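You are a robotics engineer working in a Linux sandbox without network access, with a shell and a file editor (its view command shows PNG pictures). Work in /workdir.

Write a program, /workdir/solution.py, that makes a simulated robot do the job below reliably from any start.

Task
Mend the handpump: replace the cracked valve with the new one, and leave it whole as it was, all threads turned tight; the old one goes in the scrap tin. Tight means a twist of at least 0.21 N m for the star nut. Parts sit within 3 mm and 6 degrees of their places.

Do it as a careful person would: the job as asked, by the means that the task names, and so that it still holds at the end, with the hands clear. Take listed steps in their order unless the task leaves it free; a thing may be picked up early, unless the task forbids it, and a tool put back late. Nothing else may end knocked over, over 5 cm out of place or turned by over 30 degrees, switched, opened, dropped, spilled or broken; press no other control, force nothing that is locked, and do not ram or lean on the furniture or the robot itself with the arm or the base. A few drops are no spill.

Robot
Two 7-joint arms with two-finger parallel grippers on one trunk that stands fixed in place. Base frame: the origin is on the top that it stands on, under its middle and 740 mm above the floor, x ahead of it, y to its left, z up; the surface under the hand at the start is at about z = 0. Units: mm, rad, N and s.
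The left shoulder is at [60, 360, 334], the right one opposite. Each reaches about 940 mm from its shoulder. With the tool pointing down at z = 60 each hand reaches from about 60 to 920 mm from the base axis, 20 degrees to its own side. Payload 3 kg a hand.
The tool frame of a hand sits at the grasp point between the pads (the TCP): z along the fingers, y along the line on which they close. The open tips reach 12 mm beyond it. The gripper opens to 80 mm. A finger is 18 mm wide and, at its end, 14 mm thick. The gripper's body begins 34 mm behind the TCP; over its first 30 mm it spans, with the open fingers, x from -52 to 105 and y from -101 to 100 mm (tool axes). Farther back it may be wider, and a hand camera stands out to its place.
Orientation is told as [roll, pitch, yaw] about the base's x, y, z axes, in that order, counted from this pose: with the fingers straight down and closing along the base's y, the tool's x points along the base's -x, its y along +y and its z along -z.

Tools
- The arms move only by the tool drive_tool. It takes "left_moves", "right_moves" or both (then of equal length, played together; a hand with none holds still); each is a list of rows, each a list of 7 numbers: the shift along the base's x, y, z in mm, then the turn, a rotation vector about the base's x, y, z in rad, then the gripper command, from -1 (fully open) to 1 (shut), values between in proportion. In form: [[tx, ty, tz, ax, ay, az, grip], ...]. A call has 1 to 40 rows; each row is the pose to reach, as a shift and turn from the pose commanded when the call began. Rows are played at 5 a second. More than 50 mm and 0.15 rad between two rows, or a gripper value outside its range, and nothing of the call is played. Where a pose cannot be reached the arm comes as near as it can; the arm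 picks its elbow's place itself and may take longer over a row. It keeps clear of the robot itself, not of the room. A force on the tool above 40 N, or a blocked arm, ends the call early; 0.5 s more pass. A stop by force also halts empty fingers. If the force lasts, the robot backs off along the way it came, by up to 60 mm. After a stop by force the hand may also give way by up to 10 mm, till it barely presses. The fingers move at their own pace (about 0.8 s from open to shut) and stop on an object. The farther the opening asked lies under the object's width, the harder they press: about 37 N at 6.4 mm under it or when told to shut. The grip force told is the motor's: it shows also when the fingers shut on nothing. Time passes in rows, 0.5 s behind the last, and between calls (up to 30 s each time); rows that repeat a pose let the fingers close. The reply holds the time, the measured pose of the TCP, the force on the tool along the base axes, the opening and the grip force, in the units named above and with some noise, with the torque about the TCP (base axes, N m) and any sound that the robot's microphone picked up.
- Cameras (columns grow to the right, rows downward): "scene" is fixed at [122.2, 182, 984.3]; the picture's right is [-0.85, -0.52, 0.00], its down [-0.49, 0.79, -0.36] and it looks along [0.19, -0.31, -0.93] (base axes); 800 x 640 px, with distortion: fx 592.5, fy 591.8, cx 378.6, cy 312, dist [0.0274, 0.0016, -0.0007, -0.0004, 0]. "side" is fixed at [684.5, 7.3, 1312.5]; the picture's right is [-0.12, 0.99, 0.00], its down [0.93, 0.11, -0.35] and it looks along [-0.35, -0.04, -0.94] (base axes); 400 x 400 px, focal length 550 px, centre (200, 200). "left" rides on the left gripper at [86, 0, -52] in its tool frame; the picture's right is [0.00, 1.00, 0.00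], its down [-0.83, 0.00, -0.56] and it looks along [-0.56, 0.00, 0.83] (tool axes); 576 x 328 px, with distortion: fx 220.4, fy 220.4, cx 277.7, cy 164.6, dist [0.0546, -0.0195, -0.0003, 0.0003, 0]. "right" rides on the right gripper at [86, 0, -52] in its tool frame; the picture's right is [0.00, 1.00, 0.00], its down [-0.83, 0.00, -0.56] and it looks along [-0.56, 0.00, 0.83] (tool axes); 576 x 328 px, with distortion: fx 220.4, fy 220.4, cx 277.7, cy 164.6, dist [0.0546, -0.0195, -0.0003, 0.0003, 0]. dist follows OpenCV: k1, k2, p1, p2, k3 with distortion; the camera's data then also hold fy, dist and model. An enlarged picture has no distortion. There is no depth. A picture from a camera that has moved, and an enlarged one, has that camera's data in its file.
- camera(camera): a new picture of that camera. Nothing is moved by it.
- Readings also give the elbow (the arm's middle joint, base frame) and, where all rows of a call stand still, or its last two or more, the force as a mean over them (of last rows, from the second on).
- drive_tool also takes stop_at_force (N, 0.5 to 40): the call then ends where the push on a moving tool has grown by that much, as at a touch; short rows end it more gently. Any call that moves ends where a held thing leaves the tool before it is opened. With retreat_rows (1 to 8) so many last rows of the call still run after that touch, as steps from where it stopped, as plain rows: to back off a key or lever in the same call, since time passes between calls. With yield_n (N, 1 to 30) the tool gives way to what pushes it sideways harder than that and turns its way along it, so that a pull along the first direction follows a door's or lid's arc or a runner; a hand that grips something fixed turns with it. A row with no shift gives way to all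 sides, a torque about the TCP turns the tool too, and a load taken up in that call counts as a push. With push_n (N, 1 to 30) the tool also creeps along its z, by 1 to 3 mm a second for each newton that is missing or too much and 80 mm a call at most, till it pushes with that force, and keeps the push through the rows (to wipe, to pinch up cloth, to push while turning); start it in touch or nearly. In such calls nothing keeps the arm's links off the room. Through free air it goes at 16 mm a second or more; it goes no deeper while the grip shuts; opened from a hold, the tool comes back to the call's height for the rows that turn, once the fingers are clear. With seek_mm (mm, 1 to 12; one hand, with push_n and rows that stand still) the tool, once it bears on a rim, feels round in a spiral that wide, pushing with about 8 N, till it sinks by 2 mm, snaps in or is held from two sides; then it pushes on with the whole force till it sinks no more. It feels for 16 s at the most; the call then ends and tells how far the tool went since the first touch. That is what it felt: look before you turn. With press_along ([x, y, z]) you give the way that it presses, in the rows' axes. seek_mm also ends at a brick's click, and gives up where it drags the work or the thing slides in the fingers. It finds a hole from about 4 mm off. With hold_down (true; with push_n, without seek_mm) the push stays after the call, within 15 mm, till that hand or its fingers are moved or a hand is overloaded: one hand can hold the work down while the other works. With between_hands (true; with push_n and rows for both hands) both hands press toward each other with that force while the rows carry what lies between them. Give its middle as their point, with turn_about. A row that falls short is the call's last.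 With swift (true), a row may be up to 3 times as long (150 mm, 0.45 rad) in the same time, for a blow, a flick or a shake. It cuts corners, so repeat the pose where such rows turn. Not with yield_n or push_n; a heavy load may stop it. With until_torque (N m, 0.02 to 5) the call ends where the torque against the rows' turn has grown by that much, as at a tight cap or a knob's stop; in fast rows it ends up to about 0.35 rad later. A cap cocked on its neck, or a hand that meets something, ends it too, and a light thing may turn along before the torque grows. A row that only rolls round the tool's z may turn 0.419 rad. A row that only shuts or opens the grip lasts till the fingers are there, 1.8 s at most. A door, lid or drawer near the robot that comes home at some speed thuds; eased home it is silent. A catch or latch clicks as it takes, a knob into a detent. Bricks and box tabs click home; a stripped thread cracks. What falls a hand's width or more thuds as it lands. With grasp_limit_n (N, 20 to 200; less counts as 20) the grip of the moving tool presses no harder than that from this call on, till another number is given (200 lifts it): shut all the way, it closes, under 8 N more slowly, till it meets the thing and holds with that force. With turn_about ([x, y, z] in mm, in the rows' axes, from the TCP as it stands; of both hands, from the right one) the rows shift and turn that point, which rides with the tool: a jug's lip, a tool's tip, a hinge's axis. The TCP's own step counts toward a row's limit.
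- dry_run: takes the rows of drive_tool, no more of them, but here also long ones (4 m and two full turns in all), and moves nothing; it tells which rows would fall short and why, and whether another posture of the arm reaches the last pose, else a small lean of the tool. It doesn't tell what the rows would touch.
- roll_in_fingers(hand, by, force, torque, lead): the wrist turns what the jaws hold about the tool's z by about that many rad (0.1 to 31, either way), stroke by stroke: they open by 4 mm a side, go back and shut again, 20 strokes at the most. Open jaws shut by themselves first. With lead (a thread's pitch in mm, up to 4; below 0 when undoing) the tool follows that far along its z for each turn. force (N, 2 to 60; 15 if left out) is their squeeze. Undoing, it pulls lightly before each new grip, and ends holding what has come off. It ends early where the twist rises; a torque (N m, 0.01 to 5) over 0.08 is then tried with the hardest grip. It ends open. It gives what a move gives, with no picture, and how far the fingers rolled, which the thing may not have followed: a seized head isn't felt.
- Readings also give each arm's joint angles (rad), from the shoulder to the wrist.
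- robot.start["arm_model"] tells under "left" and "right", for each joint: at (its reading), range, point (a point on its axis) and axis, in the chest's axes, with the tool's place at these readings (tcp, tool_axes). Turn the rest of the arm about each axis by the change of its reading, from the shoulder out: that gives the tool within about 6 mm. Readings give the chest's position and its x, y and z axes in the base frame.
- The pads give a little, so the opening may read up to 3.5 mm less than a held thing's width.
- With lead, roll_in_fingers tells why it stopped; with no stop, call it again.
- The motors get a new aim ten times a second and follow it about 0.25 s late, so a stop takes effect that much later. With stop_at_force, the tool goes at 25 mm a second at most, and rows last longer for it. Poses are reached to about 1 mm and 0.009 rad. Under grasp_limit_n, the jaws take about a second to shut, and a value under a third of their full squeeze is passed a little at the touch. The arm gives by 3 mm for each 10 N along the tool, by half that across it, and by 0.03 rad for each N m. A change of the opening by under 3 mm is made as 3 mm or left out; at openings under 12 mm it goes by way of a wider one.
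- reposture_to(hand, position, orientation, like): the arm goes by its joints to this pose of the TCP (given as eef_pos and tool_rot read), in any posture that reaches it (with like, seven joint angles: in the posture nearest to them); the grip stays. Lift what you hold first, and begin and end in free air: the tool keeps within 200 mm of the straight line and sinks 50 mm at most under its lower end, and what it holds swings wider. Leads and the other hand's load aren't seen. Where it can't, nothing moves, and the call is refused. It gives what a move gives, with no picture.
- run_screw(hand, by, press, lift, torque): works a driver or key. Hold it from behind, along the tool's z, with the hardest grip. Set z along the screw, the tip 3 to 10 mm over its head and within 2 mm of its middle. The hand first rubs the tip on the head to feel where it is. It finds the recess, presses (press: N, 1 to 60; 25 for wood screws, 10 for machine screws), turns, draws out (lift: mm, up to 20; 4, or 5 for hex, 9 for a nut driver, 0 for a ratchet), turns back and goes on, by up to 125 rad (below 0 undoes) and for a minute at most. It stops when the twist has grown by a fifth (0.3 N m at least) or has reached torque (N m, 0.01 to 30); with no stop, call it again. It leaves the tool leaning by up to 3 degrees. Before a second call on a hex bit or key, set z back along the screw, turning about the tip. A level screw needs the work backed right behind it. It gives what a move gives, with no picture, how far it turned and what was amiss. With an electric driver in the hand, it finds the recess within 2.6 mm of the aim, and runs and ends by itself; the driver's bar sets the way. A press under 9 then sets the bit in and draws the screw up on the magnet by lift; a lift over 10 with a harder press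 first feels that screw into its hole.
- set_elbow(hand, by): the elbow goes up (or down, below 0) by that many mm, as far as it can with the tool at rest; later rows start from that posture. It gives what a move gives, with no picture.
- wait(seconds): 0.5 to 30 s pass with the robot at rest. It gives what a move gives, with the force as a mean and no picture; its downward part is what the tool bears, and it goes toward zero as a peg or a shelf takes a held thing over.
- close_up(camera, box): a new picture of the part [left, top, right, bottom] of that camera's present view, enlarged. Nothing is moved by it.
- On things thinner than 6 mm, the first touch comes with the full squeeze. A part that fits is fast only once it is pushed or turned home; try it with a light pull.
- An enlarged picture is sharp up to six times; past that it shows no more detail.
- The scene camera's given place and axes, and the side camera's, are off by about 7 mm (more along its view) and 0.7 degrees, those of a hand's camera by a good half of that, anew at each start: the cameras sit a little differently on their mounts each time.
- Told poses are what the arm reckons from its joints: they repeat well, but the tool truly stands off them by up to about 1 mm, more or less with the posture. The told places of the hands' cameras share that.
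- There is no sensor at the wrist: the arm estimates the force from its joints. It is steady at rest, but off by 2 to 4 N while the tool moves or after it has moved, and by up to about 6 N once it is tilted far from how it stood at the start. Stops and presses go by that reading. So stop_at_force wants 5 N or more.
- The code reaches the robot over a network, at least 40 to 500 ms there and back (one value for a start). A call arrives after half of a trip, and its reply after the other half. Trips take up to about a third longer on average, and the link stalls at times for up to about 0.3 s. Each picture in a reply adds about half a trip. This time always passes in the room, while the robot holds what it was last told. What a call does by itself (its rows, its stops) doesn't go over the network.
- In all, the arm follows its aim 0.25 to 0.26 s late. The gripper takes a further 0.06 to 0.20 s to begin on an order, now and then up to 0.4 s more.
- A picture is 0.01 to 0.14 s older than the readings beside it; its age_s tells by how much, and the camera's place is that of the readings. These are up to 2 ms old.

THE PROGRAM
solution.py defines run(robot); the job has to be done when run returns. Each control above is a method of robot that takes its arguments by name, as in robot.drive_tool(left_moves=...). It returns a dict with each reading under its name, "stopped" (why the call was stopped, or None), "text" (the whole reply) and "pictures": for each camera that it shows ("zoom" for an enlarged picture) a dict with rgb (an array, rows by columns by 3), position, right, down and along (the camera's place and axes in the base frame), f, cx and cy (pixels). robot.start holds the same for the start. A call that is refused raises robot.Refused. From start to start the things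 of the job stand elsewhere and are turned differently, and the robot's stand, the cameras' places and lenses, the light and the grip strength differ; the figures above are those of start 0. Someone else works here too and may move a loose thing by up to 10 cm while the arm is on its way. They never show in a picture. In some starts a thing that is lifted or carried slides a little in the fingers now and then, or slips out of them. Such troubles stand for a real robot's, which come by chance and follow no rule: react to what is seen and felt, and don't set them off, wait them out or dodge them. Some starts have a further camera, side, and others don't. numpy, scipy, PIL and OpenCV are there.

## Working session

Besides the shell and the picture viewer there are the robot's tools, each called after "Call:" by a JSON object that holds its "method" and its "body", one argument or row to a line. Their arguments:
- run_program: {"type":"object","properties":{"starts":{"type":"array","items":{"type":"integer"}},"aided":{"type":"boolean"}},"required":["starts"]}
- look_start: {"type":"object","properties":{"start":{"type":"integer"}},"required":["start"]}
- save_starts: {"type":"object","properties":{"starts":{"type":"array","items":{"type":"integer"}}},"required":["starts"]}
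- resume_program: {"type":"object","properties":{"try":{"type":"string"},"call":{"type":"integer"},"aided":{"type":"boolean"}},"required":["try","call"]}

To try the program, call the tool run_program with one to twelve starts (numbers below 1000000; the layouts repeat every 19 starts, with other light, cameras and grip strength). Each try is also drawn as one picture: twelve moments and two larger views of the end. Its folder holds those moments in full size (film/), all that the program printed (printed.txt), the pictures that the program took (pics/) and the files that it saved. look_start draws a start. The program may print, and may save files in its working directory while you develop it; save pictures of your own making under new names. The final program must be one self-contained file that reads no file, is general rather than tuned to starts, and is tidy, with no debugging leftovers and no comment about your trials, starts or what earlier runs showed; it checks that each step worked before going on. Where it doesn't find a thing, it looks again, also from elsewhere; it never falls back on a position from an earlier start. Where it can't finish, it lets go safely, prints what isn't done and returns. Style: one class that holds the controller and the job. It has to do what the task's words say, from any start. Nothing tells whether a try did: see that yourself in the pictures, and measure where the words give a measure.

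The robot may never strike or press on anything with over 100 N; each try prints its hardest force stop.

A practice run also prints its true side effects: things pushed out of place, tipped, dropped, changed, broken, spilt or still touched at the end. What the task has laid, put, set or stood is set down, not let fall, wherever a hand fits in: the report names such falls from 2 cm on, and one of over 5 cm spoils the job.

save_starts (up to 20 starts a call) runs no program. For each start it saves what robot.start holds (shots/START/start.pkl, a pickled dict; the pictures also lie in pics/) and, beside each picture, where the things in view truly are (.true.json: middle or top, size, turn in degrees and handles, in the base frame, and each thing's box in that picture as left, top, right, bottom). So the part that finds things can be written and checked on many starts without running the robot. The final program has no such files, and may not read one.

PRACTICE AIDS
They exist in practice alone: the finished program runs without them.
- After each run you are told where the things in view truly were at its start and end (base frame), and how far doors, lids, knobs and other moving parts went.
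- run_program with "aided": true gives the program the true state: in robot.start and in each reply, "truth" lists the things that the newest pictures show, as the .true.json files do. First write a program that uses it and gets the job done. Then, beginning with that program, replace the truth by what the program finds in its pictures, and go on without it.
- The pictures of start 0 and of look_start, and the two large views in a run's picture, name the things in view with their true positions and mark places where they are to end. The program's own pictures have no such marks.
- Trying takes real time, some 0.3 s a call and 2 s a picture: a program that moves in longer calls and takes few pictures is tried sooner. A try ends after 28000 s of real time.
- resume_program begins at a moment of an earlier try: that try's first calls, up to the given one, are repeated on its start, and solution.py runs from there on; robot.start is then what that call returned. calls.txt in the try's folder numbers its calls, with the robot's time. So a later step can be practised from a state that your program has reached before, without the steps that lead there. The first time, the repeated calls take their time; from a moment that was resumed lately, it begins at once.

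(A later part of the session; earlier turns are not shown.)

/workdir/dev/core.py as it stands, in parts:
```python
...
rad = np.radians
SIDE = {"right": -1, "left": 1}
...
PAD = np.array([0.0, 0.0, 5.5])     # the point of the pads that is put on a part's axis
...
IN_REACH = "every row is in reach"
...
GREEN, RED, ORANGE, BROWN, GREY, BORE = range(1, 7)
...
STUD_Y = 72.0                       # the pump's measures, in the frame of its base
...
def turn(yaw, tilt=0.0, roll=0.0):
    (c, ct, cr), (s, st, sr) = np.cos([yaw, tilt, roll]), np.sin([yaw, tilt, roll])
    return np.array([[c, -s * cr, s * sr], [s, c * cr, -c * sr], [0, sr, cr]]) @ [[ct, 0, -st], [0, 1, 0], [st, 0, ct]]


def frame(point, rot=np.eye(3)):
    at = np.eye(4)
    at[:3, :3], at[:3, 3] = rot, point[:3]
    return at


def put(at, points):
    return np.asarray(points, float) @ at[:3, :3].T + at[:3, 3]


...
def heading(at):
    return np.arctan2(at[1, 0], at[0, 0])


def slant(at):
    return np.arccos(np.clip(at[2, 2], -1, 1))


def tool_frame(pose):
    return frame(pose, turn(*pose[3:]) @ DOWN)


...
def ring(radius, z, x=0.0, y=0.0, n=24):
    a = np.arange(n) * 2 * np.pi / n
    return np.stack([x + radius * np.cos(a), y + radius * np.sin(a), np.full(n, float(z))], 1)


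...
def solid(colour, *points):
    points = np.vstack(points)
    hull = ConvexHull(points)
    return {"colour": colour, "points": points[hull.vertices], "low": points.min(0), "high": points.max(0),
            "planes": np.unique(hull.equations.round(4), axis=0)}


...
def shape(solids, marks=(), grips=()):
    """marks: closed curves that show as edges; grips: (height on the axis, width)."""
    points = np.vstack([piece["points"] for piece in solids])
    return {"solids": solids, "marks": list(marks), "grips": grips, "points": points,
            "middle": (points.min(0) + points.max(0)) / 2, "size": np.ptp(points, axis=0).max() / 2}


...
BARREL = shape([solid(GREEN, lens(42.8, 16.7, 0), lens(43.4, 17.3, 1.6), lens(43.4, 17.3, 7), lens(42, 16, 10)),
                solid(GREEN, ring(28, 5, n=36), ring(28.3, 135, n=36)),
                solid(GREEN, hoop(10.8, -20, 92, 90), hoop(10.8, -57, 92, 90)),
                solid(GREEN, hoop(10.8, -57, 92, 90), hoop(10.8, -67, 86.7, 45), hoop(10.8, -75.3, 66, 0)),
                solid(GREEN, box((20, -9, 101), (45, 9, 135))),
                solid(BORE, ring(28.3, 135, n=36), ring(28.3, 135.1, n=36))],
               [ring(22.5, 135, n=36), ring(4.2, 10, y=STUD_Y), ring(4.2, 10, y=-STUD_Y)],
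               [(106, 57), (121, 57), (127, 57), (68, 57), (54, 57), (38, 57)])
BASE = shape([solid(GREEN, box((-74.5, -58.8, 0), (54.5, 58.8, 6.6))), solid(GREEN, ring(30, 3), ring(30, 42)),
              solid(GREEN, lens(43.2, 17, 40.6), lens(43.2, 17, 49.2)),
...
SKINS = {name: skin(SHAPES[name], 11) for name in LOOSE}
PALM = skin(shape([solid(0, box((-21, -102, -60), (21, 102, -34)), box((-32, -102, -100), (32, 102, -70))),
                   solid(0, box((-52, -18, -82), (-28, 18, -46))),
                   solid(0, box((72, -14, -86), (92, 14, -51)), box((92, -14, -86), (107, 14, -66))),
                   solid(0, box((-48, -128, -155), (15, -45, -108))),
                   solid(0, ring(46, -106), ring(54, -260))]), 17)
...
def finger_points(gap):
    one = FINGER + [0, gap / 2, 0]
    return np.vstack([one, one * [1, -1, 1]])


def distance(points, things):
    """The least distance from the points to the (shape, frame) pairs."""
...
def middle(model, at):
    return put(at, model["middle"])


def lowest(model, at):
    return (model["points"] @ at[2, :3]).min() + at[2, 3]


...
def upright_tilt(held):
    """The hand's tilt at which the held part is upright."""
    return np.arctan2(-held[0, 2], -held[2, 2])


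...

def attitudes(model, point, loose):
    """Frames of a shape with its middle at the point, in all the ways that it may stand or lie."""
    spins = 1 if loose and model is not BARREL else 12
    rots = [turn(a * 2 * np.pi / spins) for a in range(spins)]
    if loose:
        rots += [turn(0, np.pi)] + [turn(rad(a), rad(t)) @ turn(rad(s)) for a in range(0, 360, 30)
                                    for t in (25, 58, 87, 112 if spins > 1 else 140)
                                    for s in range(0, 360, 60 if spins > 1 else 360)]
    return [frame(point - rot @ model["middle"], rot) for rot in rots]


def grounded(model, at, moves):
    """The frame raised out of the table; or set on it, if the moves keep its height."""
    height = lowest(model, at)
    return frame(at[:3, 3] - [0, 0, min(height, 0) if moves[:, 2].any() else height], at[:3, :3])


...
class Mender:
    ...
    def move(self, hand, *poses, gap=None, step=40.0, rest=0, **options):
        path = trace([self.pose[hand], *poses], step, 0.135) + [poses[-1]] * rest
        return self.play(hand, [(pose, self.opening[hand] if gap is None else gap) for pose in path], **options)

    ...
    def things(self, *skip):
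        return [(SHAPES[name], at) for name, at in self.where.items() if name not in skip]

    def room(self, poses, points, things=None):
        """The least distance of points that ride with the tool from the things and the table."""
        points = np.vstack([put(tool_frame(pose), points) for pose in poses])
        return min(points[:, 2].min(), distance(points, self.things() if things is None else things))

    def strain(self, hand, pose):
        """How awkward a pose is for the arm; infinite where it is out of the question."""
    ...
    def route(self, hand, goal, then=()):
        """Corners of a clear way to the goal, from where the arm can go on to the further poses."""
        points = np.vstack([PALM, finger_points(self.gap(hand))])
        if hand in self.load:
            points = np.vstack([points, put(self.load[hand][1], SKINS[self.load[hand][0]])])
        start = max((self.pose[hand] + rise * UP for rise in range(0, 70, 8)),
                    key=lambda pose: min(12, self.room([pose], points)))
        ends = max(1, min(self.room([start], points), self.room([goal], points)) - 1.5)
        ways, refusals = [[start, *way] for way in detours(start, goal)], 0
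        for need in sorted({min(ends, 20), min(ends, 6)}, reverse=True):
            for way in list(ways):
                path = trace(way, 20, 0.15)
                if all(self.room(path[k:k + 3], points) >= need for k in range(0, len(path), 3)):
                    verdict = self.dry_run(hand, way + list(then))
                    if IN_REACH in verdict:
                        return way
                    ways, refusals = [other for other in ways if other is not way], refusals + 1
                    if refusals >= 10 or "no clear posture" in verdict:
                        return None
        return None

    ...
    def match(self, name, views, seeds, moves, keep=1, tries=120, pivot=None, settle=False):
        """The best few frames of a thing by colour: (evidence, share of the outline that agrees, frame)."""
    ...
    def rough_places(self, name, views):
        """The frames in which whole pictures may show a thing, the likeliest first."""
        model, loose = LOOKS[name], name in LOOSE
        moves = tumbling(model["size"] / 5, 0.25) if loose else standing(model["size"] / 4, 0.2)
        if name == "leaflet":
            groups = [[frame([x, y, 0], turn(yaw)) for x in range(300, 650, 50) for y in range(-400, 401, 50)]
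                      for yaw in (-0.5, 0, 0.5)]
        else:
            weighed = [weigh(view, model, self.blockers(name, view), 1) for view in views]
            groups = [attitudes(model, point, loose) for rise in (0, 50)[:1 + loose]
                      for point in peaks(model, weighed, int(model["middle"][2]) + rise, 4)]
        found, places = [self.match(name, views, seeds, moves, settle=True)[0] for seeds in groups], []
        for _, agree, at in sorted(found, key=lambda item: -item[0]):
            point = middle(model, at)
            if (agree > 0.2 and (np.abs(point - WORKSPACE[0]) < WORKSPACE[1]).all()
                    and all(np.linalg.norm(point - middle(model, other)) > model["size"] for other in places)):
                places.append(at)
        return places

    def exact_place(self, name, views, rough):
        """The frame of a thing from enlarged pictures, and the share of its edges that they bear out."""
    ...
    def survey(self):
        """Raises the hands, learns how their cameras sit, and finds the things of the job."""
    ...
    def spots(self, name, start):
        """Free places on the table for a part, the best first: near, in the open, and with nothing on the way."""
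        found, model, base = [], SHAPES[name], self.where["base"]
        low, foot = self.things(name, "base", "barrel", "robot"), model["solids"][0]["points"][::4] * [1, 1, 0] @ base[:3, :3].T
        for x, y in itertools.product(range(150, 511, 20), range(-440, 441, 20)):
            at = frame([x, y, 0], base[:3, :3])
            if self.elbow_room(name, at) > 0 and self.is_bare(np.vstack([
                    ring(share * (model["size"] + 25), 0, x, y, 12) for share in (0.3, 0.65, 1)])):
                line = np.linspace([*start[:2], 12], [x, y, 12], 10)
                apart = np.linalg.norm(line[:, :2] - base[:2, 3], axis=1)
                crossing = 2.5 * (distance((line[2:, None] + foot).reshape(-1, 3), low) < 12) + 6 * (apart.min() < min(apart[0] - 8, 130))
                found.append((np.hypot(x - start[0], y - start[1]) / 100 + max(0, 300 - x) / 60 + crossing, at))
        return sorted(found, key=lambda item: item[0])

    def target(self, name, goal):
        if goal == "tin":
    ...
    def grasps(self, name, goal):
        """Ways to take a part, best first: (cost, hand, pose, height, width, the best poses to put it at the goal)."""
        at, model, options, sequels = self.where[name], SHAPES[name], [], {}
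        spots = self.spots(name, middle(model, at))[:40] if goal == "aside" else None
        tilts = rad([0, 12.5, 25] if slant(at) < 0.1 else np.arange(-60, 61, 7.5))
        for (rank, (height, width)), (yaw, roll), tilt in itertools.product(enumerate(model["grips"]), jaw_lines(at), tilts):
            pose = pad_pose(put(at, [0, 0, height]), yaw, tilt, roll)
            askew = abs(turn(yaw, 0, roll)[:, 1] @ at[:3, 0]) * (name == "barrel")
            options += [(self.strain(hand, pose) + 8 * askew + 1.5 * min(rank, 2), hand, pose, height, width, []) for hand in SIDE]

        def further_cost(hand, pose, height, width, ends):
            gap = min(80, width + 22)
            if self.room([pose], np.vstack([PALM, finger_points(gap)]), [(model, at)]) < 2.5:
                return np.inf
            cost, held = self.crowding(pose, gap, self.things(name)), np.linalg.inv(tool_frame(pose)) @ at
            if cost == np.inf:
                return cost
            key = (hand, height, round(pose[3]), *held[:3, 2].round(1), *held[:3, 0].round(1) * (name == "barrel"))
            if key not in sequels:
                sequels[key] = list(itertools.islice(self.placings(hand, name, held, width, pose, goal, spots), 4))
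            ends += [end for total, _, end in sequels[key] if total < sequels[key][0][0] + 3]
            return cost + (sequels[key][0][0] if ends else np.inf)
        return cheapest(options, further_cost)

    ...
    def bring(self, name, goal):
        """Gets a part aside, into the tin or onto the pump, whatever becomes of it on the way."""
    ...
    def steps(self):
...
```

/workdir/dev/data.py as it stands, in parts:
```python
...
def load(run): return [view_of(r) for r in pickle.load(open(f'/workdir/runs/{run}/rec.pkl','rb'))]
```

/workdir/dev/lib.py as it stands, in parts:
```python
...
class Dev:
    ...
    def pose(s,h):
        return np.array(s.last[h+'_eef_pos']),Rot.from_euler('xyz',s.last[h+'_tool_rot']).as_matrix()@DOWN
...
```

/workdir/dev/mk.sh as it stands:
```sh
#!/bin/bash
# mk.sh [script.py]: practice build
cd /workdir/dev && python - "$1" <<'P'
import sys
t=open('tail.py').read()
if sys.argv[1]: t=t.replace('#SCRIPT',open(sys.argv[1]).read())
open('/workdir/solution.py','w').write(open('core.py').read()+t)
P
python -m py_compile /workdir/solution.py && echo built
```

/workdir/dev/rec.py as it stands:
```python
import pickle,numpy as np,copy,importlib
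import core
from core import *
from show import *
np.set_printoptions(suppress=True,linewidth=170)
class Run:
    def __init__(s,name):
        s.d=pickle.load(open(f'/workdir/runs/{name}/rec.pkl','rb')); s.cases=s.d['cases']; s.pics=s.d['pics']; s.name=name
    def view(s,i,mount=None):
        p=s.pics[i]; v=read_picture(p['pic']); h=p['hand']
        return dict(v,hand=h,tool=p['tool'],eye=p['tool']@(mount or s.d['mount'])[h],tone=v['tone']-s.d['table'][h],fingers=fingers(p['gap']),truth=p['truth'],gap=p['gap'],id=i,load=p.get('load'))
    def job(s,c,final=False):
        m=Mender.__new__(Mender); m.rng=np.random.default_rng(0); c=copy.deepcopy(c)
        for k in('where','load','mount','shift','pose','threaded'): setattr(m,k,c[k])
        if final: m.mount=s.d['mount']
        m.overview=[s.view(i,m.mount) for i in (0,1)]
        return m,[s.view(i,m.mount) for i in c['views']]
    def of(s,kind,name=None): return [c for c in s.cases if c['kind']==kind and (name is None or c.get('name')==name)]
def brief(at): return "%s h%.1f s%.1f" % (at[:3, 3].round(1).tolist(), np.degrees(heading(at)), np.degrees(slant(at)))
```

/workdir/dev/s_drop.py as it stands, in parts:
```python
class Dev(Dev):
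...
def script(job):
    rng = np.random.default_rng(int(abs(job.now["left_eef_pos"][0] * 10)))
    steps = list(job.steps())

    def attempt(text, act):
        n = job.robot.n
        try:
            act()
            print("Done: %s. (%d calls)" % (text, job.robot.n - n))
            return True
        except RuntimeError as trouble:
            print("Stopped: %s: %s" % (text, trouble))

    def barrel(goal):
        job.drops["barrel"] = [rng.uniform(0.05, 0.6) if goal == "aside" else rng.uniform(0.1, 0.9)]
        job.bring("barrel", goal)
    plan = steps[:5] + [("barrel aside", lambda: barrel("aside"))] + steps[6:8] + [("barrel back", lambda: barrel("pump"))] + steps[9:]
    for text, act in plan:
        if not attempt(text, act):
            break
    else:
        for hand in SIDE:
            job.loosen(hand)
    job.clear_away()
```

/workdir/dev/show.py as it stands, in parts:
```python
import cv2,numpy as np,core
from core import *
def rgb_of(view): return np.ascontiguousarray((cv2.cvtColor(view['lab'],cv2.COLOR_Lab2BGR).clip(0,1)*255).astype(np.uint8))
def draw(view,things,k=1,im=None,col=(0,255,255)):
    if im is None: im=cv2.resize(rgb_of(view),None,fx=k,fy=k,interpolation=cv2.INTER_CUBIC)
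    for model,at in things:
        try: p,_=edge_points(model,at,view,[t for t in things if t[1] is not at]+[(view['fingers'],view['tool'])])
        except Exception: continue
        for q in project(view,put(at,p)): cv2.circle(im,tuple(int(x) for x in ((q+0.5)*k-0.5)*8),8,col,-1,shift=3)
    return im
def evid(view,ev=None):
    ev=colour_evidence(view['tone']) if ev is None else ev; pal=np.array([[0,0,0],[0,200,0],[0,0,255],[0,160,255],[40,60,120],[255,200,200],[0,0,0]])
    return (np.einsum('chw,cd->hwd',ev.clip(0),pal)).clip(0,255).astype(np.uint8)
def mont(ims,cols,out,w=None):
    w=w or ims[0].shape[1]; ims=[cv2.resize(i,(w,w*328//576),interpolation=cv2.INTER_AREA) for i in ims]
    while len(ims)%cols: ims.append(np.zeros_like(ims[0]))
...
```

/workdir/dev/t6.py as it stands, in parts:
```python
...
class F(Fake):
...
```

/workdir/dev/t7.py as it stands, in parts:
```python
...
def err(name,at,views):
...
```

```bash
cd /workdir/dev; python - <<'E'
s=open('core.py').read()
def rep(a,b,n=1):
    global s
    assert s.count(a)==n,(a,s.count(a))
    s=s.replace(a,b)
a=s.index("def attitudes("); b=s.index("def grounded(")
s=s[:a]+'''def attitudes(model, point, loose):
    """Frames of a shape with its middle at the point, in all the ways that it may stand, lean or lie."""
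    headings = np.arange(18) * np.pi / 9
    if not loose:
        rots = [turn(yaw) for yaw in headings]
    elif model is BARREL:
        rots = [turn(yaw, rad(tilt)) @ turn(rad(spin)) for yaw in headings for tilt, spins in BARREL_RESTS.items() for spin in spins]
    else:
        rots = [turn(0), turn(0, np.pi)] + [turn(yaw, rad(tilt)) for yaw in headings for tilt in (25, 58, 90, 140)]
    return [frame(point - rot @ model["middle"], rot) for rot in rots]


'''+s[b:]
rep("""                solid(BORE, ring(28.3, 135, n=36), ring(28.3, 135.1, n=36))],
               [ring(22.5, 135, n=36), ring(4.2, 10, y=STUD_Y), ring(4.2, 10, y=-STUD_Y)],""","""                solid(BORE, ring(28.3, 135, n=36), ring(28.3, 135.1, n=36)), solid(BORE, ring(22.5, 0), ring(22.5, 0.1))],
               [ring(22.5, 135, n=36), ring(4.2, 10, y=STUD_Y), ring(4.2, 10, y=-STUD_Y)],""")
rep("""BASE = shape(""","""BARREL_RESTS = {0: [0], 28: range(0, 360, 60), 60: [-21, 21], 88: [-159, 159], 112: [-117, -58, 58, 117], 180: [0]}  # tilt: spins
BASE = shape(""")
rep("""self.match(name, views, seeds, moves, settle=True)[0] for seeds in groups], []""","""self.match(name, views, seeds, moves, 4 if name == "barrel" else 1, settle=True)[0] for seeds in groups], []""")
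open('core.py','w').write(s)
E
cat > t15.py <<'E'
# lying-barrel perception on recorded drop cases
from rec import *
from t7 import err
import sys,time
for name,k in [('021_start2',0),('021_start4',0),('021_start15',-1),('021_start10',0),('021_start17',0),('021_start16',0),('021_start15',0),('021_start19',-1),('019_start4',-1),('019_start2',0)][int(sys.argv[1])::2]:
  for seed in (0,1):
    r=Run(name); c=r.of('exact','barrel')[k]; m,views=r.job(c); m.rng=np.random.default_rng(seed)
    rc=[x for x in r.of('rough','barrel') if x['call']<=c['call']][-1]; t=time.time()
    rough=m.rough_places('barrel',r.job(rc)[1])[0]; t1=time.time()
    at,sh=m.exact_place('barrel',views,rough)
    print(name,'rough s%.0f'%np.degrees(slant(rough)),brief(at),'share %.2f'%sh,err('barrel',at,views),'%.0f+%.0fs'%(t1-t,time.time()-t1))
E
export OMP_NUM_THREADS=1; (timeout 550 python t15.py 0 > /tmp/a.txt 2>&1 &) ; timeout 550 python t15.py 1 > /tmp/b.txt 2>&1; sleep 25; cut -c1-200 /tmp/a.txt /tmp/b.txt
```

```text
021_start2 rough s91 [453.1, 158.6, 47.9] h-86.4 s90.7 share 0.27 err [-31.9   8.9   2.1] tilt 87 13+7s
021_start2 rough s91 [355.0, 133.6, 41.1] h103.1 s86.9 share 0.81 err [0.9 0.5 0.4] tilt 87 13+7s
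021_start15 rough s109 [258.8, -46.4, 74.5] h-62.5 s111.4 share 0.89 err [-1.8  0.9 -0.6] tilt 111 13+8s
021_start15 rough s110 [258.8, -46.4, 74.5] h-62.6 s111.4 share 0.89 err [-1.8  0.9 -0.6] tilt 111 13+8s
021_start17 rough s84 [367.2, -51.8, 42.5] h73.8 s86.7 share 0.81 err [ 0.1 -1.7  2.2] tilt 87 12+7s
021_start17 rough s83 [367.2, -51.7, 42.5] h74.3 s86.8 share 0.82 err [ 0.1 -1.7  2.1] tilt 87 12+7s
021_start15 rough s12 [297.9, -59.0, 4.7] h-3.4 s7.4 share 0.80 err [-1.7  0.5 -0.8] tilt 7 13+8s
021_start15 rough s11 [297.9, -59.0, 4.7] h-3.4 s7.4 share 0.79 err [-1.7  0.6 -0.8] tilt 7 13+8s
019_start4 rough s81 [482.7, -20.1, 39.8] h-82.1 s86.5 share 0.87 err [ 0.1  1.1 -0.3] tilt 87 12+7s
019_start4 rough s84 [482.6, -20.1, 39.9] h-82.2 s86.5 share 0.86 err [ 0.   1.2 -0.2] tilt 87 11+7s
021_start4 rough s85 [192.7, 2.8, 44.3] h120.3 s62.1 share 0.20 err [ 40.6 -42.2  18. ] tilt 111 12+7s
021_start4 rough s115 [249.7, -35.0, 74.6] h-117.5 s111.3 share 0.85 err [-2.2  1.8 -0.5] tilt 111 12+8s
021_start10 rough s27 [275.6, -25.5, 42.7] h-11.8 s29.9 share 0.68 err [-2.4 -0.1 -0.3] tilt 30 13+8s
021_start10 rough s29 [275.5, -31.6, 40.3] h-12.3 s29.4 share 0.59 err [-1.9 -5.4 -2.2] tilt 30 14+8s
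021_start16 rough s67 [175.5, 69.9, 35.8] h-0.8 s61.2 share 0.84 err [ 0.   0.2 -2. ] tilt 61 13+7s
021_start16 rough s65 [175.6, 69.9, 36.0] h-0.9 s61.3 share 0.84 err [ 0.1  0.2 -2. ] tilt 61 12+7s
021_start19 rough s58 [253.7, 1.7, 38.1] h21.0 s60.9 share 0.73 err [0.  0.3 0.7] tilt 61 12+7s
021_start19 rough s59 [253.7, 1.7, 38.1] h20.9 s61.0 share 0.73 err [0.  0.3 0.7] tilt 61 12+8s
019_start2 rough s65 [256.5, 140.2, 36.0] h-29.7 s61.0 share 0.78 err [-0.6  1.4 -1.7] tilt 61 13+8s
019_start2 rough s63 [256.5, 140.0, 36.0] h-28.8 s61.1 share 0.80 err [-0.8  1.3 -1.7] tilt 61 12+8s
```

```bash
cd /workdir/dev; python - <<'E'
s=open('core.py').read()
def rep(a,b,n=1):
    global s
    assert s.count(a)==n,(a,s.count(a))
    s=s.replace(a,b)
rep("""        return sorted(found, key=lambda item: item[0])

    def target""","""        spots = []
        for cost, at in sorted(found, key=lambda item: item[0]):
            if all(np.linalg.norm(at[:2, 3] - other[:2, 3]) > 50 for _, other in spots):
                spots.append((cost, at))
        return spots

    def target""")
rep("self.spots(name, middle(model, at))[:40] if","self.spots(name, middle(model, at))[:16] if")
rep("""*held[:3, 2].round(1), *held[:3, 0].round(1) * (name == "barrel"))""","""round(upright_tilt(held) / 0.13), round(2 * held[1, 0]) * (name == "barrel"))""")
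open('core.py','w').write(s)
E
cat > t16.py <<'E'
# synthetic fallen barrels, planning only
from t6 import *
import core,builtins
class Q(P):
    def grasps(s,name,goal): return Mender.grasps(s,name,goal)
    def route(s,hand,goal,then=()): return Mender.route(s,hand,goal,then)
    def dry_run(s,hand,poses):
        bad=any(s.strain(hand,p)-2*abs(p[4])-3*abs(p[5])>6 for p in poses[-2:]); return 'no clear posture' if bad else IN_REACH
    def let_go(s,hand):
        name=s.load[hand][0]; p=s.pose[hand]; super().let_go(hand); at=s.where[name]
        s.log.append('put %d %d t%d s%d'%(*p[:2],np.degrees(p[4]),np.degrees(slant(at))))
        if slant(at)<0.3: s.where[name]=frame([*at[:2,3],0],turn(heading(at)))
    def touch_down(s,hand,pose): s.move(hand,pose); return 0
    def check_load(s,hand,*a):
        if a: p=s.pose[hand]; s.log.append('%s h%d y%d t%d r%d'%(hand[0],put(np.linalg.inv(s.load[hand][1]),PAD)[2].round(),*np.degrees(p[3:])))
    def find(s,*names): raise KeyError('stuck')
rng=np.random.default_rng(int(sys.argv[1]))
for k in range(int(sys.argv[2])):
    n=rng.integers(19); r=F(int(n)); r.k=n; r.width=0; q=Q(r); q.log=[]; q.survey()
    core.print=lambda *a:q.log.append(a[0][9:30])
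    for h in SIDE:
        nm=h+' nut'; q.threaded.remove(nm); st=q.where.pop(nm)[:3,3]; q.where[nm]=q.spots(nm,st)[0][1]
    del q.where['barrel']
    while True:
        t,sp=[(60,21),(60,21),(88,159),(112,58)][rng.integers(4)]; rot=turn(rng.uniform(0,6.3),rad(t))@turn(rad(sp*rng.choice([-1,1])))
        b=q.where['base'][:3,3]; d=rng.uniform(0,6.3); at=frame(b+rng.uniform(90,200)*np.array([np.cos(d),np.sin(d),0]),rot); at[2,3]-=lowest(BARREL,at)
        if 1<distance(put(at,SKINS['barrel']),q.things()) and (at[:3,2]@(at[:3,3]-b))>-30: break
    q.where['barrel']=at; t0=time.time()
    try: q.bring('barrel','aside'); res='OK'
    except (KeyError,RuntimeError) as e: res='FAIL'
    print(res,'L%d'%n,'s%d'%t,at[:2,3].round(),'az %d'%np.degrees(np.arctan2(at[1,2],at[0,2])),'%.0fs'%(time.time()-t0),'; '.join(q.log[:9]),flush=True)
E
export OMP_NUM_THREADS=1; (timeout 560 python t16.py 0 14 > /tmp/a.txt 2>&1 &) ; timeout 560 python t16.py 1 14 > /tmp/b.txt 2>&1; cut -c1-220 /tmp/a.txt /tmp/b.txt
```

```text
OK L16 s60 [340. 186.] az 120 14s l h68 y-70 t-14 r18; put 288 362 t-66 s6
OK L14 s112 [221. -10.] az -147 22s l h54 y-135 t-7 r-27; put 511 -176 t-7 s112; r h68 y89 t29 r27; put 410 -342 t-78 s6
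OK L17 s112 [455. 213.] az 76 5s l h54 y-91 t45 r27; put 390 401 t-63 s6
OK L17 s112 [312. 248.] az 153 11s l h54 y-47 t29 r-40; put 266 393 t-75 s13
OK L12 s112 [200. 132.] az -155 12s r h54 y11 t29 r-27; put 229 179 t-78 s6
OK L6 s60 [344. 116.] az 77 4s l h106 y-91 t45 r-18; put 470 238 t-13 s0
OK L16 s60 [220.   1.] az 133 18s r h121 y144 t-14 r18; put 293 398 t43 s0
OK L12 s60 [180.  62.] az 111 14s r h127 y100 t-7 r-18; put 193 137 t50 s0
OK L9 s60 [212.  86.] az 101 12s l h54 y-78 t-7 r0; put 312 415 t-67 s0
OK L9 s88 [195.  26.] az 149 5s l h38 y-29 t0 r-14; put 146 121 t-74 s13
OK L2 s60 [148.  -8.] az -111 16s l h121 y-103 t-22 r12; put 292 -358 t36 s0
OK L16 s88 [245.  95.] az 63 13s l h106 y-115 t37 r-14; put 312 356 t-50 s0
OK L11 s60 [213. -53.] az 119 25s l h54 y-60 t-14 r0; put 349 401 t-68 s6
OK L3 s88 [202.   9.] az 173 7s r h38 y174 t0 r14; put 398 -388 t0 s88; r h106 y88 t-52 r-14; put 450 -323 t35 s0
OK L8 s112 [207.  69.] az -170 16s r h68 y184 t0 r13; put 522 -305 t0 s112; r h68 y-60 t37 r-13; put 512 -304 t-75 s0
OK L14 s88 [210.  70.] az 136 7s r h121 y135 t-29 r-29; put 261 345 t50 s6
OK L17 s88 [397. -83.] az -102 5s r h106 y76 t37 r20; put 370 -255 t-50 s0
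OK L12 s60 [280. 145.] az -133 25s l h121 y-133 t-14 r0; put 371 363 t44 s0
OK L9 s60 [287.  72.] az 84 14s r h106 y95 t-45 r18; put 191 99 t13 s0
OK L3 s88 [181. 106.] az -173 6s r h38 y6 t0 r0; put 326 -340 t-74 s13
OK L14 s60 [ 371. -101.] az 22 18s r h68 y192 t-14 r18; put 427 -295 t-73 s0
OK L7 s60 [224. -80.] az 99 8s r h121 y110 t-22 r18; put 232 78 t35 s0
OK L10 s60 [181.   3.] az -112 9s l h121 y-123 t-14 r-18; put 431 -336 t43 s0
OK L12 s60 [272.  42.] az -124 33s r h68 y66 t-14 r-18; put 312 -355 t-73 s0
OK L13 s60 [192. 108.] az -110 21s l h106 y-126 t7 r-25; put 312 404 t63 s0
OK L10 s112 [ 271. -111.] az -144 19s l h68 y-138 t0 r-13; put 508 -246 t0 s112; r h68 y96 t29 r27; put 508 -342 t-78 s6
OK L1 s60 [205. -22.] az -150 27s r h54 y29 t-22 r0; put 342 -360 t-68 s13
OK L17 s112 [327. 234.] az 43 18s l h54 y-136 t45 r0; put 369 401 t-60 s6
```

```bash
cd /workdir/dev; export OMP_NUM_THREADS=1; (timeout 560 python t6.py 0 2 4 12 > /tmp/a.txt 2>&1 &) ; timeout 560 python t6.py 10 15 17 18 > /tmp/b.txt 2>&1; sleep 8; cut -c1-230 /tmp/a.txt /tmp/b.txt | grep -v "^=="
python - <<'E'
s=open('s_drop.py').read()
a=s.index('    plan = steps[:5]'); b=s.index('    for text, act in plan')
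s=s[:a]+'''    plan = steps[:8] + [("barrel back", lambda: barrel("pump")), ("barrel aside", lambda: barrel("aside")), ("barrel back", lambda: barrel("pump"))] + steps[9:]
'''+s[b:]
open('s_drop.py','w').write(s)
E
./mk.sh s_drop.py
```

```text
r right 450 -282 41 | 90 25 0 z 110 2; l left  371 102 41 | -120 25 0 z 110 3; l barre 470 400 136 | 0 0 0 z 209 3; 
  grasps new valve pump 0.1s 0.1 r [228. 130.  20.] [120.   0.   0.] 14.5
NO GRASP right nut pump
r right 490 -320 42 | 30 0 0 z 61 2; NO GRASP right nut pump
r right 490 -320 42 | 30 0 0 z 61 2; NO GRASP right nut pump
r right 490 -320 42 | 30 0 0 z 61 2; NO GRASP right nut pump
r right 490 -320 42 | 30 0 0 z 61 2; NO GRASP right nut pump
r right 490 -320 42 | 30 0 0 z 61 2; NO GRASP right nut pump
r right 490 -320 42 | 30 0 0 z 61 2; NO GRASP right nut pump
r right 490 -320 42 | 30 0 0 z 61 2; NO GRASP right nut pump
r right 490 -320 42 | 30 0 0 z 61 2; NO GRASP right nut pump
r right 490 -320 42 | 30 0 0 z 61 2; NO GRASP right nut pump
r right 490 -320 42 | 30 0 0 z 61 2; NO GRASP right nut pump
r right 490 -320 42 | 30 0 0 z 61 2; NO GRASP right nut pump
r right 490 -320 42 | 30 0 0 z 61 2; Stopped: the right nut could not be put in its place. Not done: starting the right nut; tightening the right nut; starting the left nut; tightening the left nut.
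cpu 24 robot 471
r right 451 -202 41 | 120 25 0 z 110 3; l left  312 201 41 | -150 25 0 z 110 3; 
  grasps barrel aside 5.2s 8.3 r [279.  50. 166.] [180.   0.   0.] 106
r barre 350 340 136 | 180 0 0 z 209 3; 
  grasps new valve pump 0.3s 5.9 r [ 43. 206.  20.] [90. 12.  0.] 14.5
NO GRASP right nut pump
r right 450 -200 42 | 60 0 0 z 61 2; NO GRASP right nut pump
r right 450 -200 42 | 60 0 0 z 61 2; NO GRASP right nut pump
r right 450 -200 42 | 60 0 0 z 61 2; NO GRASP right nut pump
r right 450 -200 42 | 60 0 0 z 61 2; NO GRASP right nut pump
r right 450 -200 42 | 60 0 0 z 61 2; NO GRASP right nut pump
r right 450 -200 42 | 60 0 0 z 61 2; NO GRASP right nut pump
r right 450 -200 42 | 60 0 0 z 61 2; NO GRASP right nut pump
r right 450 -200 42 | 60 0 0 z 61 2; NO GRASP right nut pump
r right 450 -200 42 | 60 0 0 z 61 2; NO GRASP right nut pump
r right 450 -200 42 | 60 0 0 z 61 2; NO GRASP right nut pump
r right 450 -200 42 | 60 0 0 z 61 2; NO GRASP right nut pump
r right 450 -200 42 | 60 0 0 z 61 2; Stopped: the right nut could not be put in its place. Not done: starting the right nut; tightening the right nut; starting the left nut; tightening the left nut.
cpu 25 robot 476
r right 491 -202 41 | 120 25 0 z 110 2; l left  371 202 41 | -120 25 0 z 110 3; l barre 150 -100 136 | -180 0 0 z 209 3; 
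  grasps new valve pump 0.2s 7.0 r [153. 250.  20.] [135.  12.   0.] 14.5
NO GRASP right nut pump
r right 490 -260 42 | 120 0 0 z 61 2; NO GRASP right nut pump
r right 490 -260 42 | 120 0 0 z 61 2; NO GRASP right nut pump
r right 490 -260 42 | 120 0 0 z 61 2; NO GRASP right nut pump
r right 490 -260 42 | 120 0 0 z 61 2; NO GRASP right nut pump
r right 490 -260 42 | 120 0 0 z 61 2; NO GRASP right nut pump
r right 490 -260 42 | 120 0 0 z 61 2; NO GRASP right nut pump
r right 490 -260 42 | 120 0 0 z 61 2; NO GRASP right nut pump
r right 490 -260 42 | 120 0 0 z 61 2; NO GRASP right nut pump
r right 490 -260 42 | 120 0 0 z 61 2; NO GRASP right nut pump
r right 490 -260 42 | 120 0 0 z 61 2; NO GRASP right nut pump
r right 490 -260 42 | 120 0 0 z 61 2; NO GRASP right nut pump
r right 490 -260 42 | 120 0 0 z 61 2; Stopped: the right nut could not be put in its place. Not done: starting the right nut; tightening the right nut; starting the left nut; tightening the left nut.
cpu 27 robot 477
r right 411 -242 41 | 120 25 0 z 110 2; l left  430 222 41 | -90 25 0 z 110 3; r barre 310 260 136 | 180 0 0 z 209 3; 
  grasps new valve pump 0.4s 1.5 l [382. -82.  20.] [-60.   0.   0.] 14.5
NO GRASP right nut pump
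r right 450 -280 42 | 60 0 0 z 61 2; NO GRASP right nut pump
r right 450 -280 42 | 60 0 0 z 61 2; NO GRASP right nut pump
r right 450 -280 42 | 60 0 0 z 61 2; NO GRASP right nut pump
r right 450 -280 42 | 60 0 0 z 61 2; NO GRASP right nut pump
r right 450 -280 42 | 60 0 0 z 61 2; NO GRASP right nut pump
r right 450 -280 42 | 60 0 0 z 61 2; NO GRASP right nut pump
r right 450 -280 42 | 60 0 0 z 61 2; NO GRASP right nut pump
r right 450 -280 42 | 60 0 0 z 61 2; NO GRASP right nut pump
r right 450 -280 42 | 60 0 0 z 61 2; NO GRASP right nut pump
r right 450 -280 42 | 60 0 0 z 61 2; NO GRASP right nut pump
r right 450 -280 42 | 60 0 0 z 61 2; NO GRASP right nut pump
r right 450 -280 42 | 60 0 0 z 61 2; Stopped: the right nut could not be put in its place. Not done: starting the right nut; tightening the right nut; starting the left nut; tightening the left nut.
cpu 23 robot 470
r right 431 -242 41 | 120 25 0 z 110 5; l left  390 442 41 | -90 25 0 z 110 3; 
  grasps barrel aside 5.1s 9.3 r [278.  50. 166.] [0. 0. 0.] 106
r barre 510 -320 136 | 0 0 0 z 209 5; 
  grasps new valve pump 0.1s 1.9 r [234. 225.  20.] [150.  12.   0.] 14.5
NO GRASP right nut pump
r right 430 -240 42 | 0 0 0 z 61 2; NO GRASP right nut pump
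r right 430 -240 42 | 0 0 0 z 61 2; NO GRASP right nut pump
r right 430 -240 42 | 0 0 0 z 61 2; NO GRASP right nut pump
r right 430 -240 42 | 0 0 0 z 61 2; NO GRASP right nut pump
r right 430 -240 42 | 0 0 0 z 61 2; NO GRASP right nut pump
r right 430 -240 42 | 0 0 0 z 61 2; NO GRASP right nut pump
r right 430 -240 42 | 0 0 0 z 61 2; NO GRASP right nut pump
r right 430 -240 42 | 0 0 0 z 61 2; NO GRASP right nut pump
r right 430 -240 42 | 0 0 0 z 61 2; NO GRASP right nut pump
r right 430 -240 42 | 0 0 0 z 61 2; NO GRASP right nut pump
r right 430 -240 42 | 0 0 0 z 61 2; NO GRASP right nut pump
r right 430 -240 42 | 0 0 0 z 61 2; Stopped: the right nut could not be put in its place. Not done: starting the right nut; tightening the right nut; starting the left nut; tightening the left nut.
cpu 29 robot 482
r right 372 -101 41 | 150 25 0 z 110 3; l left  431 322 41 | -120 25 0 z 110 2; l barre 230 -80 136 | -180 0 0 z 209 3; 
  grasps new valve pump 0.5s 1.3 r [405. 198.  20.] [105.   0.   0.] 14.5
NO GRASP right nut pump
l right 330 -140 42 | -60 0 0 z 61 2; NO GRASP right nut pump
l right 330 -140 42 | -60 0 0 z 61 2; NO GRASP right nut pump
l right 330 -140 42 | -60 0 0 z 61 2; NO GRASP right nut pump
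l right 330 -140 42 | -60 0 0 z 61 2; NO GRASP right nut pump
l right 330 -140 42 | -60 0 0 z 61 2; NO GRASP right nut pump
l right 330 -140 42 | -60 0 0 z 61 2; NO GRASP right nut pump
l right 330 -140 42 | -60 0 0 z 61 2; NO GRASP right nut pump
l right 330 -140 42 | -60 0 0 z 61 2; NO GRASP right nut pump
l right 330 -140 42 | -60 0 0 z 61 2; NO GRASP right nut pump
l right 330 -140 42 | -60 0 0 z 61 2; NO GRASP right nut pump
l right 330 -140 42 | -60 0 0 z 61 2; NO GRASP right nut pump
l right 330 -140 42 | -60 0 0 z 61 2; Stopped: the right nut could not be put in its place. Not done: starting the right nut; tightening the right nut; starting the left nut; tightening the left nut.
cpu 43 robot 473
r right 392 -41 41 | 150 25 0 z 110 3; l left  391 342 41 | -120 25 0 z 110 2; r barre 490 -240 136 | 0 0 0 z 209 3; 
  grasps new valve pump 0.5s 1.9 l [423. 207.  20.] [-150.    0.    0.] 14.5
NO GRASP right nut pump
r right 370 -100 42 | 150 0 0 z 61 2; NO GRASP right nut pump
r right 370 -100 42 | 150 0 0 z 61 2; NO GRASP right nut pump
r right 370 -100 42 | 150 0 0 z 61 2; NO GRASP right nut pump
r right 370 -100 42 | 150 0 0 z 61 2; NO GRASP right nut pump
r right 370 -100 42 | 150 0 0 z 61 2; NO GRASP right nut pump
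r right 370 -100 42 | 150 0 0 z 61 2; NO GRASP right nut pump
r right 370 -100 42 | 150 0 0 z 61 2; NO GRASP right nut pump
r right 370 -100 42 | 150 0 0 z 61 2; NO GRASP right nut pump
r right 370 -100 42 | 150 0 0 z 61 2; NO GRASP right nut pump
r right 370 -100 42 | 150 0 0 z 61 2; NO GRASP right nut pump
r right 370 -100 42 | 150 0 0 z 61 2; NO GRASP right nut pump
r right 370 -100 42 | 150 0 0 z 61 2; Stopped: the right nut could not be put in its place. Not done: starting the right nut; tightening the right nut; starting the left nut; tightening the left nut.
cpu 37 robot 469
r right 450 -302 41 | 90 25 0 z 110 2; l left  490 362 41 | -90 25 0 z 110 3; r barre 310 360 136 | 180 0 0 z 209 3; 
  grasps new valve pump 0.2s 1.9 r [268. 179.  20.] [75.  0.  0.] 14.5
NO GRASP right nut pump
r right 450 -300 42 | 90 0 0 z 61 2; NO GRASP right nut pump
r right 450 -300 42 | 90 0 0 z 61 2; NO GRASP right nut pump
r right 450 -300 42 | 90 0 0 z 61 2; NO GRASP right nut pump
r right 450 -300 42 | 90 0 0 z 61 2; NO GRASP right nut pump
r right 450 -300 42 | 90 0 0 z 61 2; NO GRASP right nut pump
r right 450 -300 42 | 90 0 0 z 61 2; NO GRASP right nut pump
r right 450 -300 42 | 90 0 0 z 61 2; NO GRASP right nut pump
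r right 450 -300 42 | 90 0 0 z 61 2; NO GRASP right nut pump
r right 450 -300 42 | 90 0 0 z 61 2; NO GRASP right nut pump
r right 450 -300 42 | 90 0 0 z 61 2; NO GRASP right nut pump
r right 450 -300 42 | 90 0 0 z 61 2; NO GRASP right nut pump
r right 450 -300 42 | 90 0 0 z 61 2; Stopped: the right nut could not be put in its place. Not done: starting the right nut; tightening the right nut; starting the left nut; tightening the left nut.
cpu 23 robot 475
built
```

```bash
cd /workdir/dev; python - <<'E'
s=open('core.py').read()
a="""if self.room([pose], np.vstack([PALM, finger_points(gap)]), [(model, at)]) < 2.5:"""
assert a in s
s=s.replace(a,"""if distance(put(tool_frame(pose), np.vstack([PALM, finger_points(gap)])), [(model, at)]) < 2.5:""")
open('core.py','w').write(s)
E
export OMP_NUM_THREADS=1; (timeout 560 python t6.py 0 2 4 12 > /tmp/a.txt 2>&1 &) ; timeout 560 python t6.py 10 15 17 18 > /tmp/b.txt 2>&1; sleep 8; cat /tmp/a.txt /tmp/b.txt | grep "NO GRASP\|Stopped\|Error\|^cpu" | uniq | cut -c1-150 | head -12; ./mk.sh s_drop.py
```

```text
cpu 8 robot 459
cpu 9 robot 466
cpu 7 robot 460
cpu 5 robot 457
cpu 10 robot 468
cpu 7 robot 457
cpu 7 robot 466
built
```

Call:
{"method": "run_program", "body": {
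  "starts": [2,4,10,15,16,17,18,19],
  "aided": true
}}

```text
start 2: the program ran to its end; ended at 1281 s after 589 calls; force stops 0; side effects: none; picture: runs/023_start2/film.png
truly, at the start (base frame, mm): new valve middle [43.0, 207.0, 11.0], turned -123.0 degrees; pump barrel middle [259.0, 50.0, 122.0], turned -90.0 degrees; star nut middle [278.0, 122.0, 72.0], turned -90.0 degrees; star nut middle [278.0, -22.0, 72.0], turned -90.0 degrees; pump scrap top [250.0, -150.0, 4.0], turned 158.0 degrees; leaflet middle [527.0, 95.0, 133.0], turned -100.0 degrees; scrap tin middle [250.0, -150.0, 15.0], turned 158.0 degrees; clay pot middle [578.0, -510.0, 43.0], turned -90.0 degrees
truly, at the end (base frame, mm): new valve middle [279.0, 49.0, 61.0], turned -121.0 degrees; pump barrel middle [259.0, 50.0, 122.0], turned -90.0 degrees; star nut middle [278.0, 122.0, 72.0], turned -56.0 degrees; star nut middle [278.0, -22.0, 72.0], turned -11.0 degrees; cracked valve middle [251.0, -148.0, 15.0], turned -105.0 degrees; pump scrap top [250.0, -150.0, 4.0], turned 158.0 degrees; clay pot middle [578.0, -510.0, 43.0], turned -90.0 degrees; twine spool middle [598.0, 590.0, 36.0], turned -90.0 degrees

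start 4: the program ran to its end; ended at 569 s after 488 calls; force stops 0; side effects: none; picture: runs/023_start4/film.png
truly, at the start (base frame, mm): new valve middle [152.0, 251.0, 11.0], turned 152.0 degrees; pump barrel middle [358.0, 50.0, 122.0], turned -90.0 degrees; star nut middle [378.0, 122.0, 72.0], turned -90.0 degrees; star nut middle [378.0, -22.0, 72.0], turned -90.0 degrees; pump scrap top [348.0, -165.0, 4.0], turned -68.0 degrees; leaflet middle [617.0, 188.0, 133.0], turned -101.0 degrees; twine spool middle [698.0, 590.0, 36.0], turned -90.0 degrees
truly, at the end (base frame, mm): new valve middle [152.0, 251.0, 11.0], turned 152.0 degrees; pump barrel middle [194.0, -41.0, 68.0], turned -89.0 degrees; star nut middle [391.0, 199.0, 8.0], turned -95.0 degrees; star nut middle [490.0, -199.0, 8.0], turned -103.0 degrees; cracked valve middle [347.0, -165.0, 15.0], turned -89.0 degrees; pump scrap top [348.0, -165.0, 4.0], turned -68.0 degrees; clay pot middle [678.0, -510.0, 43.0], turned -90.0 degrees; twine spool middle [698.0, 590.0, 36.0], turned -90.0 degrees; leaflet middle [617.0, 188.0, 133.0], turned -101.0 degrees

start 10: the program ran to its end; ended at 1177 s after 566 calls; force stops 1, the hardest at 42 N; side effects: none; picture: runs/023_start10/film.png
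truly, at the start (base frame, mm): new valve middle [233.0, 226.0, 11.0], turned -139.0 degrees; pump barrel middle [258.0, 50.0, 122.0], turned -90.0 degrees; star nut middle [278.0, 122.0, 72.0], turned -90.0 degrees; star nut middle [278.0, -22.0, 72.0], turned -90.0 degrees; cracked valve middle [278.0, 50.0, 61.0], turned -90.0 degrees; pump scrap top [281.0, -228.0, 4.0], turned -127.0 degrees; leaflet middle [486.0, 110.0, 133.0], turned -92.0 degrees; twine spool middle [598.0, 590.0, 36.0], turned -90.0 degrees; clay pot middle [578.0, -510.0, 43.0], turned -90.0 degrees; scrap tin middle [281.0, -228.0, 15.0], turned -127.0 degrees
truly, at the end (base frame, mm): new valve middle [279.0, 50.0, 61.0], turned -164.0 degrees; pump barrel middle [298.0, 51.0, 122.0], turned 91.0 degrees; star nut middle [392.0, 441.0, 8.0], turned -55.0 degrees; star nut middle [240.0, -66.0, 8.0], turned 34.0 degrees; cracked valve middle [281.0, -229.0, 15.0], turned -90.0 degrees; pump scrap top [281.0, -228.0, 4.0], turned -127.0 degrees; clay pot middle [578.0, -510.0, 43.0], turned -90.0 degrees; twine spool middle [598.0, 590.0, 36.0], turned -90.0 degrees

start 15: the program ran to its end; ended at 1699 s after 643 calls; force stops 1, the hardest at 40 N; side effects: none; picture: runs/023_start15/film.png
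truly, at the start (base frame, mm): new valve middle [405.0, 198.0, 11.0], turned 162.0 degrees; pump barrel middle [359.0, 50.0, 122.0], turned -90.0 degrees; star nut middle [378.0, 122.0, 72.0], turned -90.0 degrees; star nut middle [378.0, -22.0, 72.0], turned -90.0 degrees; cracked valve middle [378.0, 50.0, 61.0], turned -90.0 degrees; pump scrap top [433.0, -264.0, 4.0], turned -127.0 degrees; leaflet middle [654.0, 19.0, 133.0], turned -84.0 degrees; scrap tin middle [433.0, -264.0, 15.0], turned -127.0 degrees; twine spool middle [698.0, 590.0, 36.0], turned -90.0 degrees
truly, at the end (base frame, mm): new valve middle [379.0, 50.0, 61.0], turned 170.0 degrees; pump barrel middle [359.0, 51.0, 122.0], turned -90.0 degrees; star nut middle [378.0, 122.0, 72.0], turned -68.0 degrees; star nut middle [378.0, -22.0, 72.0], turned -70.0 degrees; cracked valve middle [434.0, -264.0, 15.0], turned -90.0 degrees; pump scrap top [433.0, -264.0, 4.0], turned -127.0 degrees; clay pot middle [678.0, -510.0, 43.0], turned -90.0 degrees; scrap tin middle [433.0, -264.0, 15.0], turned -127.0 degrees; twine spool middle [698.0, 590.0, 36.0], turned -90.0 degrees

start 16: the program ran to its end; ended at 1621 s after 550 calls; force stops 0; side effects: none; picture: runs/023_start16/film.png
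truly, at the start (base frame, mm): new valve middle [359.0, 177.0, 11.0], turned 53.0 degrees; pump barrel middle [308.0, 0.0, 122.0], turned -90.0 degrees; star nut middle [328.0, 72.0, 72.0], turned -90.0 degrees; star nut middle [328.0, -72.0, 72.0], turned -90.0 degrees; pump scrap top [341.0, -154.0, 4.0], turned -6.0 degrees; leaflet middle [551.0, 101.0, 133.0], turned -84.0 degrees; scrap tin middle [341.0, -154.0, 15.0], turned -6.0 degrees; twine spool middle [648.0, 540.0, 36.0], turned -90.0 degrees; clay pot middle [628.0, -560.0, 43.0], turned -90.0 degrees
truly, at the end (base frame, mm): new valve middle [329.0, 0.0, 61.0], turned 55.0 degrees; pump barrel middle [97.0, -58.0, 40.0], turned -59.0 degrees; star nut middle [450.0, 420.0, 8.0], turned -61.0 degrees; star nut middle [470.0, -240.0, 8.0], turned -57.0 degrees; cracked valve middle [341.0, -153.0, 15.0], turned -105.0 degrees; pump scrap top [341.0, -154.0, 4.0], turned -6.0 degrees; clay pot middle [628.0, -560.0, 43.0], turned -90.0 degrees; twine spool middle [648.0, 540.0, 36.0], turned -90.0 degrees

start 17: the program ran to its end; ended at 1223 s after 574 calls; force stops 0; side effects: none; picture: runs/023_start17/film.png
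truly, at the start (base frame, mm): new valve middle [423.0, 207.0, 11.0], turned 43.0 degrees; pump barrel middle [308.0, 100.0, 122.0], turned -90.0 degrees; star nut middle [328.0, 172.0, 72.0], turned -90.0 degrees; star nut middle [328.0, 28.0, 72.0], turned -90.0 degrees; cracked valve middle [328.0, 100.0, 61.0], turned -90.0 degrees; pump scrap top [246.0, -62.0, 4.0], turned -89.0 degrees; leaflet middle [601.0, 177.0, 133.0], turned -95.0 degrees; scrap tin middle [246.0, -62.0, 15.0], turned -89.0 degrees
truly, at the end (base frame, mm): new valve middle [327.0, 99.0, 61.0], turned 52.0 degrees; pump barrel middle [309.0, 101.0, 122.0], turned -90.0 degrees; star nut middle [328.0, 28.0, 72.0], turned -77.0 degrees; star nut middle [310.0, -39.0, 11.0], turned -48.0 degrees; cracked valve middle [245.0, -60.0, 15.0], turned -90.0 degrees; pump scrap top [245.0, -62.0, 4.0], turned -89.0 degrees; clay pot middle [628.0, -460.0, 43.0], turned -90.0 degrees; twine spool middle [648.0, 640.0, 36.0], turned -90.0 degrees

start 18: the program ran to its end; ended at 1655 s after 630 calls; force stops 0; side effects: none; picture: runs/023_start18/film.png
truly, at the start (base frame, mm): new valve middle [268.0, 179.0, 11.0], turned -4.0 degrees; pump barrel middle [258.0, 50.0, 122.0], turned -90.0 degrees; star nut middle [278.0, 122.0, 72.0], turned -90.0 degrees; star nut middle [278.0, -22.0, 72.0], turned -90.0 degrees; cracked valve middle [278.0, 50.0, 61.0], turned -90.0 degrees; pump scrap top [340.0, -163.0, 4.0], turned -128.0 degrees; leaflet middle [557.0, 35.0, 133.0], turned -86.0 degrees; scrap tin middle [340.0, -163.0, 15.0], turned -128.0 degrees; clay pot middle [578.0, -510.0, 43.0], turned -90.0 degrees
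truly, at the end (base frame, mm): new valve middle [278.0, 49.0, 61.0], turned -10.0 degrees; pump barrel middle [259.0, 50.0, 122.0], turned -90.0 degrees; star nut middle [278.0, 122.0, 72.0], turned -41.0 degrees; star nut middle [278.0, -22.0, 72.0], turned -68.0 degrees; cracked valve middle [340.0, -163.0, 15.0], turned -90.0 degrees; pump scrap top [340.0, -163.0, 4.0], turned -128.0 degrees; clay pot middle [578.0, -510.0, 43.0], turned -90.0 degrees; twine spool middle [598.0, 590.0, 36.0], turned -90.0 degrees

start 19: the program ran to its end; ended at 1600 s after 949 calls; force stops 0; side effects: none; picture: runs/023_start19/film.png
truly, at the start (base frame, mm): new valve middle [228.0, 130.0, 11.0], turned -91.0 degrees; pump barrel middle [358.0, -50.0, 122.0], turned -90.0 degrees; star nut middle [378.0, 22.0, 72.0], turned -90.0 degrees; star nut middle [378.0, -122.0, 72.0], turned -90.0 degrees; pump scrap top [314.0, -205.0, 4.0], turned 117.0 degrees; leaflet middle [615.0, -1.0, 133.0], turned -90.0 degrees; scrap tin middle [314.0, -205.0, 15.0], turned 117.0 degrees
truly, at the end (base frame, mm): new valve middle [228.0, 130.0, 11.0], turned -91.0 degrees; pump barrel middle [451.0, 358.0, 68.0], turned -90.0 degrees; star nut middle [350.0, 98.0, 8.0], turned -88.0 degrees; star nut middle [470.0, -322.0, 8.0], turned -90.0 degrees; cracked valve middle [314.0, -205.0, 15.0], turned -90.0 degrees; pump scrap top [314.0, -205.0, 4.0], turned 117.0 degrees; clay pot middle [678.0, -610.0, 43.0], turned -90.0 degrees; twine spool middle [698.0, 490.0, 36.0], turned -90.0 degrees
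```

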